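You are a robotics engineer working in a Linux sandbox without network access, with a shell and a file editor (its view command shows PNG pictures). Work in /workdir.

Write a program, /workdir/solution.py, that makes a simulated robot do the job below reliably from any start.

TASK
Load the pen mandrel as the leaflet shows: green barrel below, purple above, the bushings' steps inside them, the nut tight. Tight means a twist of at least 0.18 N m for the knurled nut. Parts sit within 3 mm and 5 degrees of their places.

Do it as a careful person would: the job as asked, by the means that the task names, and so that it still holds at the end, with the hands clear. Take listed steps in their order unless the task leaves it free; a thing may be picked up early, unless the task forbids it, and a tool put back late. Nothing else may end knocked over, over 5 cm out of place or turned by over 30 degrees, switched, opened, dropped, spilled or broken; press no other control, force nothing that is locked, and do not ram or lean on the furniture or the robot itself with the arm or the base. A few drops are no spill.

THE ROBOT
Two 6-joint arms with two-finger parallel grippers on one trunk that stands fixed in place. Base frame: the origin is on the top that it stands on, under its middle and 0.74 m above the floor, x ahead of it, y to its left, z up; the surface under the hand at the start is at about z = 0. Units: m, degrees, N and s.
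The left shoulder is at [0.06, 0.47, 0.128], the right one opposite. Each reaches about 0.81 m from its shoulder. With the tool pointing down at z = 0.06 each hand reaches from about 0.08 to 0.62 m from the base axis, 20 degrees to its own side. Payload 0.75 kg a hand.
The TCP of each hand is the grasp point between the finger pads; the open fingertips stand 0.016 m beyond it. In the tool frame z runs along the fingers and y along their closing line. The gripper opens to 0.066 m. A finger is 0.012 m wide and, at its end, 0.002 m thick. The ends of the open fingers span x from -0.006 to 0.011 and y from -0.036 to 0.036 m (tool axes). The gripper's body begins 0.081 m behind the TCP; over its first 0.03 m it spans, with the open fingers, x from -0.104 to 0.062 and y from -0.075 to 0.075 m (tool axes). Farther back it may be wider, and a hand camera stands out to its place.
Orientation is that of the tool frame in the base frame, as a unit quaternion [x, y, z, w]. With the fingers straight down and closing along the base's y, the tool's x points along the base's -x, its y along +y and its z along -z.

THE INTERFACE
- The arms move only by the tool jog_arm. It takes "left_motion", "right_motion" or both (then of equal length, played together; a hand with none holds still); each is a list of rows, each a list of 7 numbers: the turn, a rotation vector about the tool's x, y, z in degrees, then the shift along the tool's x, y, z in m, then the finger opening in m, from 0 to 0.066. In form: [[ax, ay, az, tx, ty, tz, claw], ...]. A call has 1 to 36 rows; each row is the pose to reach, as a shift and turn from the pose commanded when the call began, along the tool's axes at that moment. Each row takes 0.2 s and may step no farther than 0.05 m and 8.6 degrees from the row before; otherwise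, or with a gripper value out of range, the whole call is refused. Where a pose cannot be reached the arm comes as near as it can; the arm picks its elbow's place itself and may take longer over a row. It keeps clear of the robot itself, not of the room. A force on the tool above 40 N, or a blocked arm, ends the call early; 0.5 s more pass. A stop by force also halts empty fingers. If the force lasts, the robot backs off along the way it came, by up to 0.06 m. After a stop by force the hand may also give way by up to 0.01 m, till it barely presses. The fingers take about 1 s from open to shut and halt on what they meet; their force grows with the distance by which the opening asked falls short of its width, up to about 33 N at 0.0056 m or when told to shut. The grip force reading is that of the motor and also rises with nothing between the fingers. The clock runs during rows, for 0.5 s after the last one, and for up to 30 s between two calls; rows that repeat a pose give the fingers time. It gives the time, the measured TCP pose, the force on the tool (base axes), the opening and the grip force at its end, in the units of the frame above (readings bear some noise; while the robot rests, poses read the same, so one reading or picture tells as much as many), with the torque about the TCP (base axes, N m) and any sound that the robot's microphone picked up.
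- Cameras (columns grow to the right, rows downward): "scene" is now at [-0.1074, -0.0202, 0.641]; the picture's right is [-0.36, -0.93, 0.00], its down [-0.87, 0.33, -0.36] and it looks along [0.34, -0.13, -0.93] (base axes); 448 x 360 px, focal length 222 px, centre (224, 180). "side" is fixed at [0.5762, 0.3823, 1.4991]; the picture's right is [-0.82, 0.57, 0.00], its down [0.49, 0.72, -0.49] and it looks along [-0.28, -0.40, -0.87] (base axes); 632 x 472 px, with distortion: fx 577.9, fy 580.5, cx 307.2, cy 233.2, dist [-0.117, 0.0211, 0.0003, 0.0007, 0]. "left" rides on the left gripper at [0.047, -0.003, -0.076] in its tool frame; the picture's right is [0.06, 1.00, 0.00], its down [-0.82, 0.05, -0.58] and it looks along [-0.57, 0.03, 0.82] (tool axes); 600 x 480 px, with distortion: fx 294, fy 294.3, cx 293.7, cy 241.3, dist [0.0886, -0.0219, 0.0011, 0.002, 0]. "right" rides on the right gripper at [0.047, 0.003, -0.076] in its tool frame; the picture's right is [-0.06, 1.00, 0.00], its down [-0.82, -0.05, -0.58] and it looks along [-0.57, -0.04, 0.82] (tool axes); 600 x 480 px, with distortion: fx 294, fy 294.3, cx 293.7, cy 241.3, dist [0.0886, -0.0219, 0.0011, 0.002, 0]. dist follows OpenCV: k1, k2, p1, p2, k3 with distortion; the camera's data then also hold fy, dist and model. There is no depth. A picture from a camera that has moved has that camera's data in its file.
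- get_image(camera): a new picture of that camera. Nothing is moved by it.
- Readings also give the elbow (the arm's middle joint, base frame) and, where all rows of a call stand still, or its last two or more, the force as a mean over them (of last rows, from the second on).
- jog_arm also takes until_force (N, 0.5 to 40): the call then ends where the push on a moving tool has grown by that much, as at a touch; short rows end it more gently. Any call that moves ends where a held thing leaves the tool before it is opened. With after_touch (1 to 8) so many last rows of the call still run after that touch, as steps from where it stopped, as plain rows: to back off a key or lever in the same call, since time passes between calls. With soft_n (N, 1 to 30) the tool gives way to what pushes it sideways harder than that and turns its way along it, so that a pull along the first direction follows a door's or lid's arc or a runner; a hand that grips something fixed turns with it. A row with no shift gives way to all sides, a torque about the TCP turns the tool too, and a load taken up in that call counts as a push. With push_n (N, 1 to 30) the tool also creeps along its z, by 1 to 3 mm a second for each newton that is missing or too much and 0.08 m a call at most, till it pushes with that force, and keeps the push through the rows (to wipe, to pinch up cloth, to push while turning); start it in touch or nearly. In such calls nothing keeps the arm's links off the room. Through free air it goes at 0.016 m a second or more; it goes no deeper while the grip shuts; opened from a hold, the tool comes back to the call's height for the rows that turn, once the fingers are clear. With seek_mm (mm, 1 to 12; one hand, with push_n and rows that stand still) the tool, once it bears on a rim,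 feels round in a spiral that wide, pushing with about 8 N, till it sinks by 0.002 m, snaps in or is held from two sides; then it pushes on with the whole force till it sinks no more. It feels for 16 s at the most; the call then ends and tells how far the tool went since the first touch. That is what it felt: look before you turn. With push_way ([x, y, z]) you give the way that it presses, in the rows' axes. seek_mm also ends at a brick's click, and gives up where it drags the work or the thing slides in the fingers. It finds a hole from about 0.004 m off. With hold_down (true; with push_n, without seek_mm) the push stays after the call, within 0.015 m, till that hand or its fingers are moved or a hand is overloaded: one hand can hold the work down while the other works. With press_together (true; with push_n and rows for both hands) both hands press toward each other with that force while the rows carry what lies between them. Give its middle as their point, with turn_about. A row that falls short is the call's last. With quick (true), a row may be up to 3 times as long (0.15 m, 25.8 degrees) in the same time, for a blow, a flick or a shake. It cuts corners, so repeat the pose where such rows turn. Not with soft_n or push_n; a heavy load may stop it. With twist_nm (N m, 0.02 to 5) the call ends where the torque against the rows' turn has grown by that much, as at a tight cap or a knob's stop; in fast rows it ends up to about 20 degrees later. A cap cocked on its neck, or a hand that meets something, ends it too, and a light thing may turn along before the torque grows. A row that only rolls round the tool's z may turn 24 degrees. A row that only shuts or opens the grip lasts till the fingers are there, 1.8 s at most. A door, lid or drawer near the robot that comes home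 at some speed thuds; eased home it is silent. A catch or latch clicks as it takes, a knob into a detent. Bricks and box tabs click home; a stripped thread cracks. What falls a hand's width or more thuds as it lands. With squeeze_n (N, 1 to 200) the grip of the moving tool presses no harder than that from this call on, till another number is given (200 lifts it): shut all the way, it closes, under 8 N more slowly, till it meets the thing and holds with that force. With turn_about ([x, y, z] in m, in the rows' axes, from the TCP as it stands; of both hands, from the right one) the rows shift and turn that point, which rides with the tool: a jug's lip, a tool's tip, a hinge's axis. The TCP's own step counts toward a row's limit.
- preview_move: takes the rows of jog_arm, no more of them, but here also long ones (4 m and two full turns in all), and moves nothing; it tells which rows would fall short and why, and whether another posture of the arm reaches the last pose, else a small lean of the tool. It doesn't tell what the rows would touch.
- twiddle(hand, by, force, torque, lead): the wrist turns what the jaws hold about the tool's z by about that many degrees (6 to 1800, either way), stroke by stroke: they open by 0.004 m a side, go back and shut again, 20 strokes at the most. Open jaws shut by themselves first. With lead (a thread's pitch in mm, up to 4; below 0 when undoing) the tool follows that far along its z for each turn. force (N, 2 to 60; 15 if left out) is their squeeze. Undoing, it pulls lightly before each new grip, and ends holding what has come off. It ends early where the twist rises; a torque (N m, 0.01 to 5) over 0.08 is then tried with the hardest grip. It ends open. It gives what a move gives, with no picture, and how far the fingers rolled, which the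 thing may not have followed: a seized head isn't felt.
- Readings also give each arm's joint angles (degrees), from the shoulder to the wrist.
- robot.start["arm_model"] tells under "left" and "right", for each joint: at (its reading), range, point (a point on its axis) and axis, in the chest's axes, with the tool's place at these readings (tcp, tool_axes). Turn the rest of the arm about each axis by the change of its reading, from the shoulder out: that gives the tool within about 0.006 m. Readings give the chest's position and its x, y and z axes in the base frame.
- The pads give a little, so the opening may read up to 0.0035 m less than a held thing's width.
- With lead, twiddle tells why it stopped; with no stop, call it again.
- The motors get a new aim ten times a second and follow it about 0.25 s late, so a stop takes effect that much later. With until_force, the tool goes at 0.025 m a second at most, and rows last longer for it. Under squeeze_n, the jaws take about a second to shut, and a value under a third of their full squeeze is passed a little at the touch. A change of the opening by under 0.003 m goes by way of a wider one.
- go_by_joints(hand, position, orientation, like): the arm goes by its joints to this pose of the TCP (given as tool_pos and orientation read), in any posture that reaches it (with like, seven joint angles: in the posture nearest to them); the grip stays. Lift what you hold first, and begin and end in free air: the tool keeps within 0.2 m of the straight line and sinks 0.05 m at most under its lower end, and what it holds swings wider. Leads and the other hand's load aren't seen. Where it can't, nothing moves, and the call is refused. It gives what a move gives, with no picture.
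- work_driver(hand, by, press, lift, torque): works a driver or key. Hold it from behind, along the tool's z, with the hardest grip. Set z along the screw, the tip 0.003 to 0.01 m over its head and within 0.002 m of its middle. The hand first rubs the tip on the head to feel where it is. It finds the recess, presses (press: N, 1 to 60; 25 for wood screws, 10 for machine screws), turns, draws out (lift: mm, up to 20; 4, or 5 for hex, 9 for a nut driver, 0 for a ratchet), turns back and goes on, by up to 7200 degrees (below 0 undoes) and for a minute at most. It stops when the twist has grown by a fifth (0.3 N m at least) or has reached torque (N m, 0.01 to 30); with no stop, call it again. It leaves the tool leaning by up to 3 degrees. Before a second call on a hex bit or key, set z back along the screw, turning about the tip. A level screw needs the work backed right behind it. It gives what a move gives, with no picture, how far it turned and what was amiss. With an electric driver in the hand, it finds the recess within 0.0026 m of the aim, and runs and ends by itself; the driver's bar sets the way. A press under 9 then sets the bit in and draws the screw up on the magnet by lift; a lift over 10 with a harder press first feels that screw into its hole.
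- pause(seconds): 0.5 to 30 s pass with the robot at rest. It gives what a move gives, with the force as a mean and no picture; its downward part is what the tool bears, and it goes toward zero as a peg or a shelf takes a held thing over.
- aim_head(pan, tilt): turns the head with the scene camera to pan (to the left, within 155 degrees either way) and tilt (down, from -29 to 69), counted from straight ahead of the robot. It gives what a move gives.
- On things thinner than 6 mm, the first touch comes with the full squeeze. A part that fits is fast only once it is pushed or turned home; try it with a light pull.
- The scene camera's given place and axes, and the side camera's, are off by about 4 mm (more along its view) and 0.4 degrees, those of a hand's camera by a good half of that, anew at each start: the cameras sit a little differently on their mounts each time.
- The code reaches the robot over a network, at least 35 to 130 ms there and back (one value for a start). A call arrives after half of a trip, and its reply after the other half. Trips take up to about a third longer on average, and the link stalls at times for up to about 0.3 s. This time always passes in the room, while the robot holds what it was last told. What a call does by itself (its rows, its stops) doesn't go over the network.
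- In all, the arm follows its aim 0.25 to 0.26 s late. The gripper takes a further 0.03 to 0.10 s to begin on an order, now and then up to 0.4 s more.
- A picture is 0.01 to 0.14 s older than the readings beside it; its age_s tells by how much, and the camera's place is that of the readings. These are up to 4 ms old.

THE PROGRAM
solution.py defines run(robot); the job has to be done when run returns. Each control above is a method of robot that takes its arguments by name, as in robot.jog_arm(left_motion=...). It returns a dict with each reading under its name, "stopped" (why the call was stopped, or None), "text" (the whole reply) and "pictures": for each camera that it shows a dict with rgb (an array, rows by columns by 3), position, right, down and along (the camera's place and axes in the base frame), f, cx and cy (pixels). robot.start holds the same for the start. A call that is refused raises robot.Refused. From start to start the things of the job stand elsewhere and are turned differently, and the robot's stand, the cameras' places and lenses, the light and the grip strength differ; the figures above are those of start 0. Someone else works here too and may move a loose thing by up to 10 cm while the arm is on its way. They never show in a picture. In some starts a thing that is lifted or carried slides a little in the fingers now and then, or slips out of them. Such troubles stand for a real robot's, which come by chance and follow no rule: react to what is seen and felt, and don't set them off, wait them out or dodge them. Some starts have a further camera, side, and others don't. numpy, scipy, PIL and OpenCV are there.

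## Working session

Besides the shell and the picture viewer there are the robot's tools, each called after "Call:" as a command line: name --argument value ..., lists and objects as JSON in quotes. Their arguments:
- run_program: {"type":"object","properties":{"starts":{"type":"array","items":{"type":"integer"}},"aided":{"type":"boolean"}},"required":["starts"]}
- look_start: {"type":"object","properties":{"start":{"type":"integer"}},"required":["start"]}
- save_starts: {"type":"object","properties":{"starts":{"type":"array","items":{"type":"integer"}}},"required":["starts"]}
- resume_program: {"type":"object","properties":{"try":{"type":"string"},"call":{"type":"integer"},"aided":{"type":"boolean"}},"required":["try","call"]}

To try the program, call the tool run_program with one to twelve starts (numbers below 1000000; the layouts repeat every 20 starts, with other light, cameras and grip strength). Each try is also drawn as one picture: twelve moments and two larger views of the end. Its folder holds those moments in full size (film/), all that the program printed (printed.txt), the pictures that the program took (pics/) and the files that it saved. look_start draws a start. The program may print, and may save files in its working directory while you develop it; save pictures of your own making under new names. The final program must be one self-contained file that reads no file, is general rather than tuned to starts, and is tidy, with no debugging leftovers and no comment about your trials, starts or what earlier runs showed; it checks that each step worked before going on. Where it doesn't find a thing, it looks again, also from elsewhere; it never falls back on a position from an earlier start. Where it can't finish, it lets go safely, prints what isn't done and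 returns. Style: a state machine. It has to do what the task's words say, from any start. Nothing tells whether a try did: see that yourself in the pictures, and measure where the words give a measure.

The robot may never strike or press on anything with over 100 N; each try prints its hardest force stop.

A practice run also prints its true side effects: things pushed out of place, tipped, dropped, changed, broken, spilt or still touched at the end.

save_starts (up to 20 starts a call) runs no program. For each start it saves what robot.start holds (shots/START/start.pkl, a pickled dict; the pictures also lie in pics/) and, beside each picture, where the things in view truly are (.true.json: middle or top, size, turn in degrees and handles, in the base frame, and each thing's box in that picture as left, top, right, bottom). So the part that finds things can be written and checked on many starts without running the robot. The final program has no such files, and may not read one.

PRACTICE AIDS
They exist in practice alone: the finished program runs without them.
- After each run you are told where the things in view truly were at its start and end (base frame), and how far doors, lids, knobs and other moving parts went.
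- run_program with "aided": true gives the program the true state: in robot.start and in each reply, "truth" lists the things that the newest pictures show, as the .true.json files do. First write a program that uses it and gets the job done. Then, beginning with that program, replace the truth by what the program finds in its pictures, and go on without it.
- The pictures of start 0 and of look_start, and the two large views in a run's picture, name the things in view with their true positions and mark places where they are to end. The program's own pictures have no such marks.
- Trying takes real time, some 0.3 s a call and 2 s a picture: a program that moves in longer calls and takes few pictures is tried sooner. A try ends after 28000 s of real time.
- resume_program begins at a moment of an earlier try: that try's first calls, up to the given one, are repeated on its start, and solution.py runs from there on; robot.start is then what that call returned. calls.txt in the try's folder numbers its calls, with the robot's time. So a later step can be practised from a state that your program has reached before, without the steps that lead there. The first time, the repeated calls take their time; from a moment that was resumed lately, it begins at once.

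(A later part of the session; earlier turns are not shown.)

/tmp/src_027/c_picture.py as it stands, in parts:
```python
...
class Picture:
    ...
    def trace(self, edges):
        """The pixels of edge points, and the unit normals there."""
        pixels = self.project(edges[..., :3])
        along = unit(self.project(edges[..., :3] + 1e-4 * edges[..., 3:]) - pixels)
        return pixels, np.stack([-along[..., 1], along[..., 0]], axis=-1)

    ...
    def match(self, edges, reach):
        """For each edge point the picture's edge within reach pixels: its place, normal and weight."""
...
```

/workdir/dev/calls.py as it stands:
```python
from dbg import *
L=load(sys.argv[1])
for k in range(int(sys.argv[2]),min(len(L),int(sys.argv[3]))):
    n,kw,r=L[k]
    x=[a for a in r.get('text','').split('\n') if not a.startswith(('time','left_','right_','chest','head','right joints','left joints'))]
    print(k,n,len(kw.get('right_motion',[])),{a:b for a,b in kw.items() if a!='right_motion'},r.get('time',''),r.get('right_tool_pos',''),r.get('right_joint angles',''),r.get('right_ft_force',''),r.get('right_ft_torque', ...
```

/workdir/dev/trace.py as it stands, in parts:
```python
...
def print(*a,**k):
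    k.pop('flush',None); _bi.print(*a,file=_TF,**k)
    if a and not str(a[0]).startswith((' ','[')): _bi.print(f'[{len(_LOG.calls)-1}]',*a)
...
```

View /tmp/m.png

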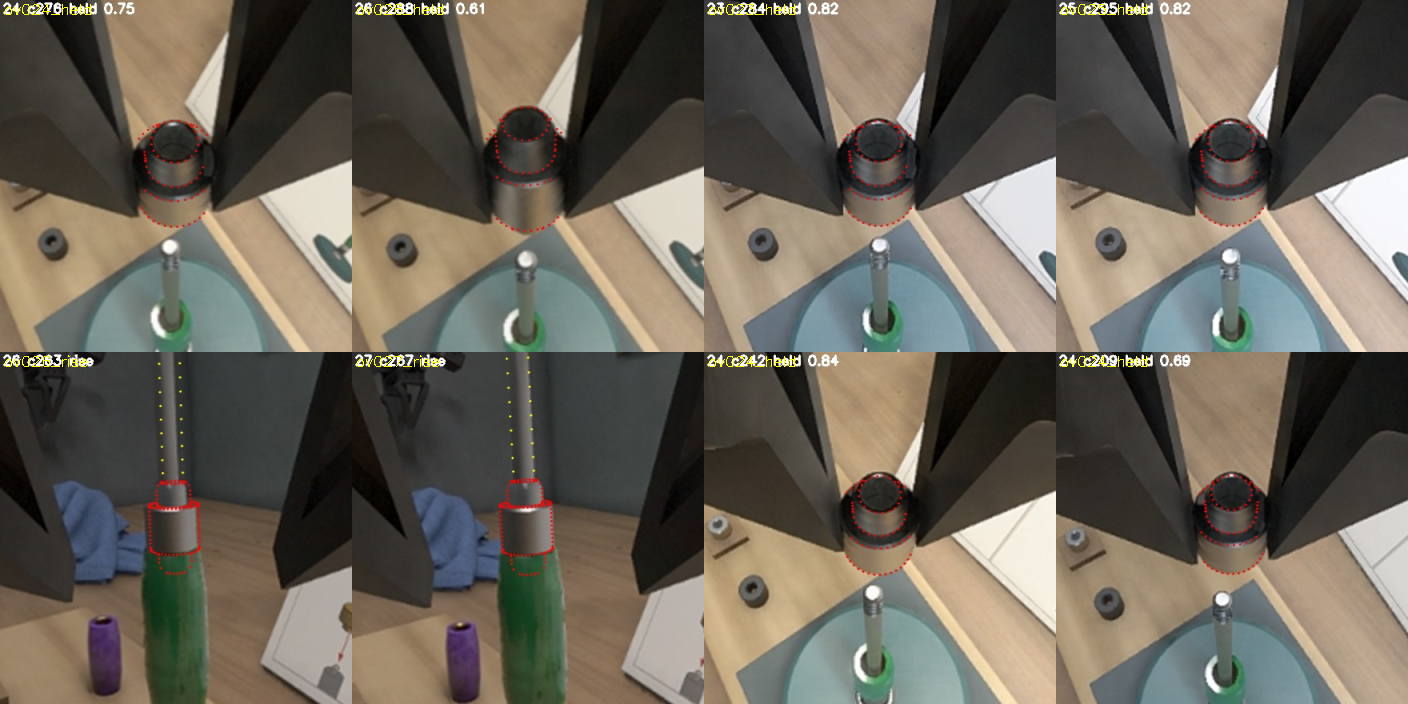

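View /workdir/runs/027_start123/film.png

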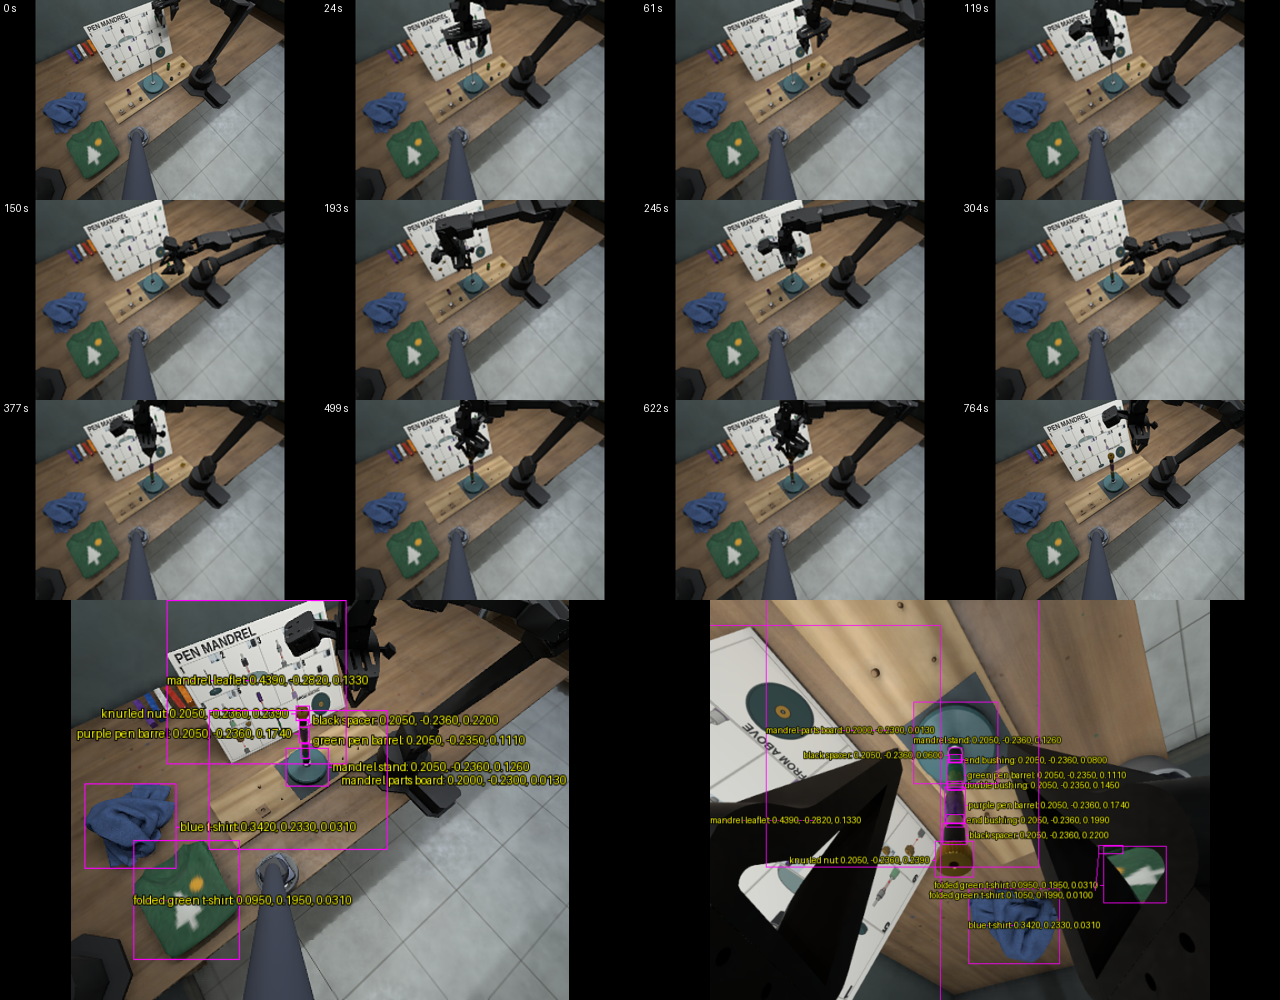

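```bash
cd /workdir && python - <<'E'
import re,glob,numpy as np
num=lambda s:[float(x) for x in re.findall(r'-?\d+\.?\d*(?:e-?\d+)?',s)]
for d in sorted(glob.glob('runs/027_*')+glob.glob('runs/016_*')+glob.glob('runs/018_start6*')):
    out=[];seen=False;g=None
    for l in open(d+'/trace.txt'):
        if re.match(r'\[\d+\] t=\S+ pick_up',l): seen=False;k=l.split()[3][:3]
        if l.startswith('      held') and not seen:
            seen=True; v=num(l); out.append('%s %4.1f,%4.1f,%3.0f'%(k,v[1],v[3],v[6]-v[4]))
    print(d[-7:],' | '.join(out))
E
cd dev; python calls.py 027_start129 274 284 | cut -c1-250;  python calls.py 027_start127 266 276 | cut -c1-250
```

```text
start40 bla  0.1, 0.3,  1 | low  0.7, 0.2,  1 | gre -0.2, 0.1,  0 | dou  0.0,-0.2,  0 | pur -0.1,-0.1,  1 | upp  0.2,-0.3,  1 | bla  0.1,-0.0,  1 | knu  1.0,-1.0, -3
start41 bla -0.2, 0.5,  1 | low  1.1,-0.2, -1 | gre  0.1,-0.1,  1 | dou  0.8,-4.1,  3 | pur -0.7,-0.1,  1 | upp  0.5, 0.2,  0 | bla  0.3, 0.2,  1 | knu  1.3,-1.3, -2
start42 bla -0.4, 0.1,  1 | low  0.6,-0.2, -1 | gre -0.5,-0.2,  0 | dou  0.4,-0.3,  0 | pur -0.7, 0.1,  1 | upp -0.4,-0.2,  0 | bla  0.3,-0.1,  1 | knu  0.3,-0.4, -0
start43 bla  0.2, 0.3,  1 | low  0.4, 0.1, -1 | gre -0.7,-0.1,  0 | dou -0.7,-0.3,  0 | pur -0.6, 0.3,  1 | upp  0.2,-0.0, -3 | bla -0.2, 0.3,  1 | knu  0.8,-0.0, -2
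start44 bla -0.8, 0.1,  1 | low  0.7,-0.6, -1 | gre -0.6, 0.0,  0 | dou -0.3,-0.0,  0 | pur -0.6, 0.1,  0 | upp  0.3,-0.5, -2 | bla -0.3,-0.1,  1 | knu  0.7,-0.0, -1
start45 bla  1.1,-0.2, -1 | low -0.3,-0.5,  4 | gre -0.2,-0.0,  0 | dou -0.7,-0.3,  0 | pur -0.7, 0.2,  1 | upp  0.4,-0.4,  0 | bla -0.2,-0.0,  1 | knu  1.8,-1.2, -3
start46 bla -0.2,-1.0,  2 | low  1.0,-0.3,  0 | gre -0.7,-0.0,  0 | dou -0.3,-0.2,  0 | pur -0.2,-0.2,  0 | upp  0.3,-0.3, -1 | bla -0.2, 0.2,  0 | knu  0.2, 1.2, -3
start47 bla  0.5,-0.2,  1 | low  0.5,-0.2, -1 | gre -0.4, 0.0,  0 | dou -0.8,-0.2,  0 | pur -0.6,-0.5,  1 | upp  0.4,-0.4, -1 | bla -0.4, 0.5,  1 | knu  0.5,-0.8, -1
start48 bla -0.5, 3.2,  2 | low  0.4,-0.0,  0 | gre -0.1,-0.1,  0 | dou -0.4,-0.4,  0 | pur -0.9, 0.2,  1 | upp -0.1,-0.0,  0 | bla -0.3, 0.0,  1 | knu -0.1, 0.1, -1
start50 bla -0.3, 0.2,  3 | low  0.1, 0.0,  0 | gre -0.2,-0.1,  0 | dou -0.6,-0.1,  0 | pur -1.2, 0.5,  1 | upp -0.4,-0.0, -0 | bla -0.4, 0.1,  1 | knu  1.9,-2.0, -3
start52 bla  0.0, 0.1,  1 | low  0.9,-0.8, -1 | gre -0.6, 0.2,  0 | dou  0.1,-0.6,  0 | pur -0.3, 0.1,  1 | upp -0.1,-0.3, -0 | bla  0.2, 0.2,  1 | knu  1.1,-1.6, -2
start54 bla  0.2,-0.0,  1 | low  0.5,-0.2,  0 | gre -0.6, 0.1,  0 | dou -0.1, 0.2,  0 | pur -0.6, 0.1,  1 | upp -0.4,-0.1,  0 | bla -0.5, 0.2,  1 | knu -0.5,-0.3, -0
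start63 bla -0.6, 1.4, -1 | low  0.8,-0.0, -0 | gre -0.0,-0.1,  1 | dou  0.4,-0.2,  0 | pur -0.3, 0.2,  1 | upp  0.5,-0.3, -0 | bla -0.6, 0.6,  1 | knu  1.1,-0.8, -3
start64 bla  0.5,-0.1,  0 | low  1.0,-0.8,  1 | gre -0.3,-0.1,  1 | dou  0.9,-2.6,  2 | pur  0.2,-0.1,  1 | upp  0.2,-0.2,  0 | bla  0.0, 0.0,  1 | knu  1.1,-1.3, -2
start65 bla  1.5,-2.9,  1 | low  0.8,-0.7, -1 | gre -0.7,-0.0,  0 | dou  0.2,-0.2,  0 | pur -0.1,-0.2,  0 | upp  0.4,-0.3,  0 | bla  0.3, 0.3,  1 | knu  0.4,-0.2, -1
start66 bla  0.5,-1.8,  3 | low -0.1,-0.0, -0 | gre -0.6,-0.0,  0 | dou  1.0,-1.9, -1 | pur -0.1,-0.3,  0 | upp  0.5,-0.3, -1 | bla -0.0, 0.1, -1 | knu  1.1,-2.2,  2
start67 bla  0.1, 0.2, -0 | low  0.3, 0.1, -0 | gre -0.2,-0.2,  0 | dou -0.7, 0.0, -0 | pur -0.3,-0.1,  1 | upp  0.4,-1.5, -2 | bla -0.7,-0.2,  2 | knu  1.1,-0.1, -1
start68 bla  0.1, 0.1,  1 | low  0.6,-0.0,  0 | gre -0.6,-0.1,  1 | dou -0.1,-0.1,  1 | pur -0.5, 0.3,  1 | upp  0.1, 0.3, -1 | bla -0.2, 0.3,  1 | knu  0.3,-0.4, -0
start69 bla  0.3,-0.2,  1 | low  1.7,-2.3,  1 | gre  0.0, 0.2,  0 | dou  2.2,-4.3, -1 | pur -0.2, 0.2,  0 | upp -0.2,-0.1,  0 | bla  0.2,-0.1,  1 | knu  0.7,-0.4,  1
tart120 bla -0.6, 0.2,  2 | low  0.2,-0.3,  0 | gre -0.2, 0.2,  0 | dou  0.3, 0.0,  0 | pur  0.4, 0.1,  1 | upp  0.1,-1.2,  1 | bla  0.3, 0.0,  1 | knu -0.2, 0.1, -1
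tart121 bla  0.0, 0.3,  1 | low  1.4,-1.4, -2 | gre -0.5, 0.1,  0 | dou  0.4, 0.1,  0 | pur -0.0, 0.1,  1 | upp  0.3,-0.2, -0 | bla  0.2,-0.2,  1 | knu -0.5, 0.2,  2
tart122 bla -0.5, 0.5,  1 | low  0.7,-0.1,  0 | gre -0.1, 0.0,  0 | dou  0.3,-0.2,  0 | pur -0.3, 0.0,  1 | upp  0.5,-0.6,  0 | bla  0.1, 0.2,  1 | knu  0.2,-0.4, -1
tart123 bla -0.1, 0.2,  1 | low -1.5,-0.8,  5 | gre -0.6,-0.1,  0 | dou -0.6,-0.5,  0 | pur -0.7,-0.4,  1 | upp -0.2,-0.7, -1 | bla  0.1,-1.8,  2 | knu  1.6,-2.2, -2
tart124 bla -0.2, 0.4,  1 | low -1.0,-0.3,  5 | gre  0.5,-0.2,  0 | dou -0.9, 0.3,  0 | pur -1.0,-0.3,  1 | upp  0.5,-0.4, -0 | bla -0.2, 0.5,  0 | knu  0.9,-0.3,  1
tart125 bla  0.5,-0.2,  1 | low  0.2, 0.3,  0 | gre  0.1, 0.1, -0 | dou  0.1,-0.4,  0 | pur  0.4,-0.1,  1 | upp  0.7,-1.5,  1 | bla  0.3, 0.4,  1 | knu  0.8,-2.1,  2
tart126 bla  0.3,-1.4,  2 | low  2.0,-3.9,  1 | gre -0.6, 0.0,  0 | dou -0.2,-0.3, -0 | pur -0.4,-0.3,  1 | upp  0.3,-0.7, -0 | bla  0.1, 0.1,  1 | knu  1.9,-1.4, -2
tart127 bla -0.8, 1.7,  2 | low  0.8,-0.0, -1 | gre  0.1,-0.3,  1 | dou  1.5,-5.8,  3 | pur -0.2,-0.2,  1 | upp  0.1,-0.3, -0 | bla  0.1, 0.2,  1 | knu  0.8,-1.6, -2
tart128 bla -1.1, 4.7, -1 | low  0.1,-0.3,  1 | gre -0.5,-0.0,  0 | dou -0.3,-0.1, -0 | pur -0.6,-0.1,  1 | upp -0.1,-0.2, -0 | bla -0.4, 0.1,  1 | knu  0.8,-0.3, -1
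tart129 bla -0.1, 0.2,  1 | low -0.4,-0.0, -1 | gre -0.5,-0.2,  0 | dou  1.5,-6.5,  2 | pur -1.6,-3.8,  1 | upp  1.5,-3.4, -2 | bla  0.2,-2.0,  2 | knu  0.3,-0.1,  0
tart130 bla  0.0, 0.1,  1 | low  1.0,-0.2, -1 | gre  0.1, 0.0,  0 | dou  0.4,-0.1,  0 | pur -0.8,-0.2,  1 | upp  0.6,-0.1, -1 | bla  0.5,-0.1,  1 | knu  0.3,-0.1, -1
tart131 bla -0.6, 1.2,  2 | low  1.2,-0.1, -1 | gre -0.1,-0.1,  0 | dou -0.4,-0.1,  0 | pur  0.7, 0.4,  1 | upp  0.7, 0.0,  0 | bla  0.2, 0.1,  1 | knu  0.1,-0.3, -1
274 jog_arm 23 {} 262.2 [0.16, 0.0186, 0.0825] [77.8, 30.3, 0.0, 74.1, 1.6, 74.0, -0.1] [-2.8, -9.7, -0.4] [-0.25, 0.03, 0.05] []
275 get_image 0 {'camera': 'right'}      
276 preview_move 14 {}      ['every row is in reach']
277 jog_arm 4 {} 266.1 [0.1574, 0.0177, 0.0454] [78.0, 32.2, 0.0, 78.3, 1.8, 67.8, -0.1] [0.7, 1.7, 3.6] [-0.27, -0.01, 0.03] []
278 get_image 0 {'camera': 'right'}      
279 jog_arm 1 {} 267.2 [0.1562, 0.0116, 0.0315] [78.1, 32.2, 0.0, 81.1, 1.7, 65.2, 0.0] [3.1, 11.6, -1.3] [-0.25, 0.12, -0.01] []
280 jog_arm 1 {} 268.0 [0.1561, 0.0117, 0.0392] [78.1, 31.0, 0.0, 81.6, 1.6, 64.9, 0.4] [1.3, 10.1, -1.5] [-0.11, 0.02, 0.01] []
281 jog_arm 3 {'squeeze_n': 200} 269.7 [0.1568, 0.0114, 0.0404] [77.9, 30.9, 0.0, 81.7, 2.1, 64.8, 0.1] [3.1, 12.2, 0.2] [-0.26, -0.02, 0.03] []
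282 jog_arm 4 {} 271.1 [0.1563, 0.0127, 0.0604] [78.0, 29.7, 0.0, 79.7, 1.7, 68.2, 0.5] [0.4, 1.3, -6.1] [0.31, -0.01, 0.0] []
283 jog_arm 17 {} 275.1 [0.1902, -0.2219, 0.3028] [60.9, -16.0, 0.0, 92.7, 2.1, 99.4, 0.2] [2.6, 5.6, 5.5] [-0.27, 0.08, 0.02] []
266 jog_arm 23 {} 271.3 [0.1641, 0.0136, 0.0895] [77.3, 30.1, 0.0, 73.1, 1.4, 76.6, -2.6] [-1.4, -10.1, 0.4] [-0.29, -0.02, 0.04] []
267 get_image 0 {'camera': 'right'}      
268 preview_move 14 {}      ['every row is in reach']
269 jog_arm 5 {} 275.7 [0.1636, 0.0124, 0.0507] [77.3, 32.0, 0.0, 77.6, 1.4, 70.0, -1.8] [-0.3, 2.4, 2.6] [-0.23, 0.11, -0.01] []
270 get_image 0 {'camera': 'right'}      
271 jog_arm 1 {} 276.9 [0.163, 0.0053, 0.0368] [77.2, 31.8, 0.0, 80.7, 1.6, 67.3, -2.2] [2.6, 13.4, -1.6] [-0.24, -0.02, 0.04] []
272 jog_arm 1 {} 277.7 [0.1632, 0.0053, 0.0453] [77.2, 30.6, 0.0, 81.0, 1.4, 67.4, -2.0] [2.3, 12.5, -2.5] [0.1, 0.04, -0.03] []
273 jog_arm 3 {'squeeze_n': 200} 279.3 [0.1624, 0.005, 0.0454] [77.4, 30.6, 0.0, 81.1, 1.3, 67.4, -1.8] [2.6, 11.7, -0.5] [0.07, 0.08, 0.0] []
274 jog_arm 4 {} 280.7 [0.1623, 0.0065, 0.0666] [77.4, 29.1, 0.0, 79.3, 1.3, 70.3, -1.8] [0.6, 2.0, -5.0] [0.25, -0.16, 0.03] []
275 jog_arm 17 {} 284.7 [0.197, -0.2299, 0.3056] [58.9, -15.0, 0.0, 91.1, 2.0, 102.4, -2.7] [3.6, 6.1, 3.1] [0.21, -0.19, -0.07] []
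```

```bash
cd /workdir && ls && wc -l src/*.py && cat dev/build.py
```

```text
dev
pics
runs
shots
solution.py
src
start0
tools_show.py
view
  221 src/a_geometry.py
   66 src/b_things.py
  115 src/c_picture.py
  265 src/d_arm.py
  152 src/e_scene.py
  194 src/f_parts.py
  638 src/g_job.py
 1651 total
import sys,glob
src=''.join(open(f).read() for f in sorted(glob.glob('/workdir/src/*.py')))
mode=sys.argv[1] if len(sys.argv)>1 else 'dev'
if mode!='final':
    src+=open('/workdir/dev/logwrap.py').read()+open('/workdir/dev/trace.py').read()
    if mode!='dev': src+=f"\n_RESUME=('/workdir/runs/{mode}/log.pkl',{int(sys.argv[2])})\n"
open('/workdir/solution.py','w').write(src)
compile(src,'solution.py','exec'); print(len(src.splitlines()),'lines')
```

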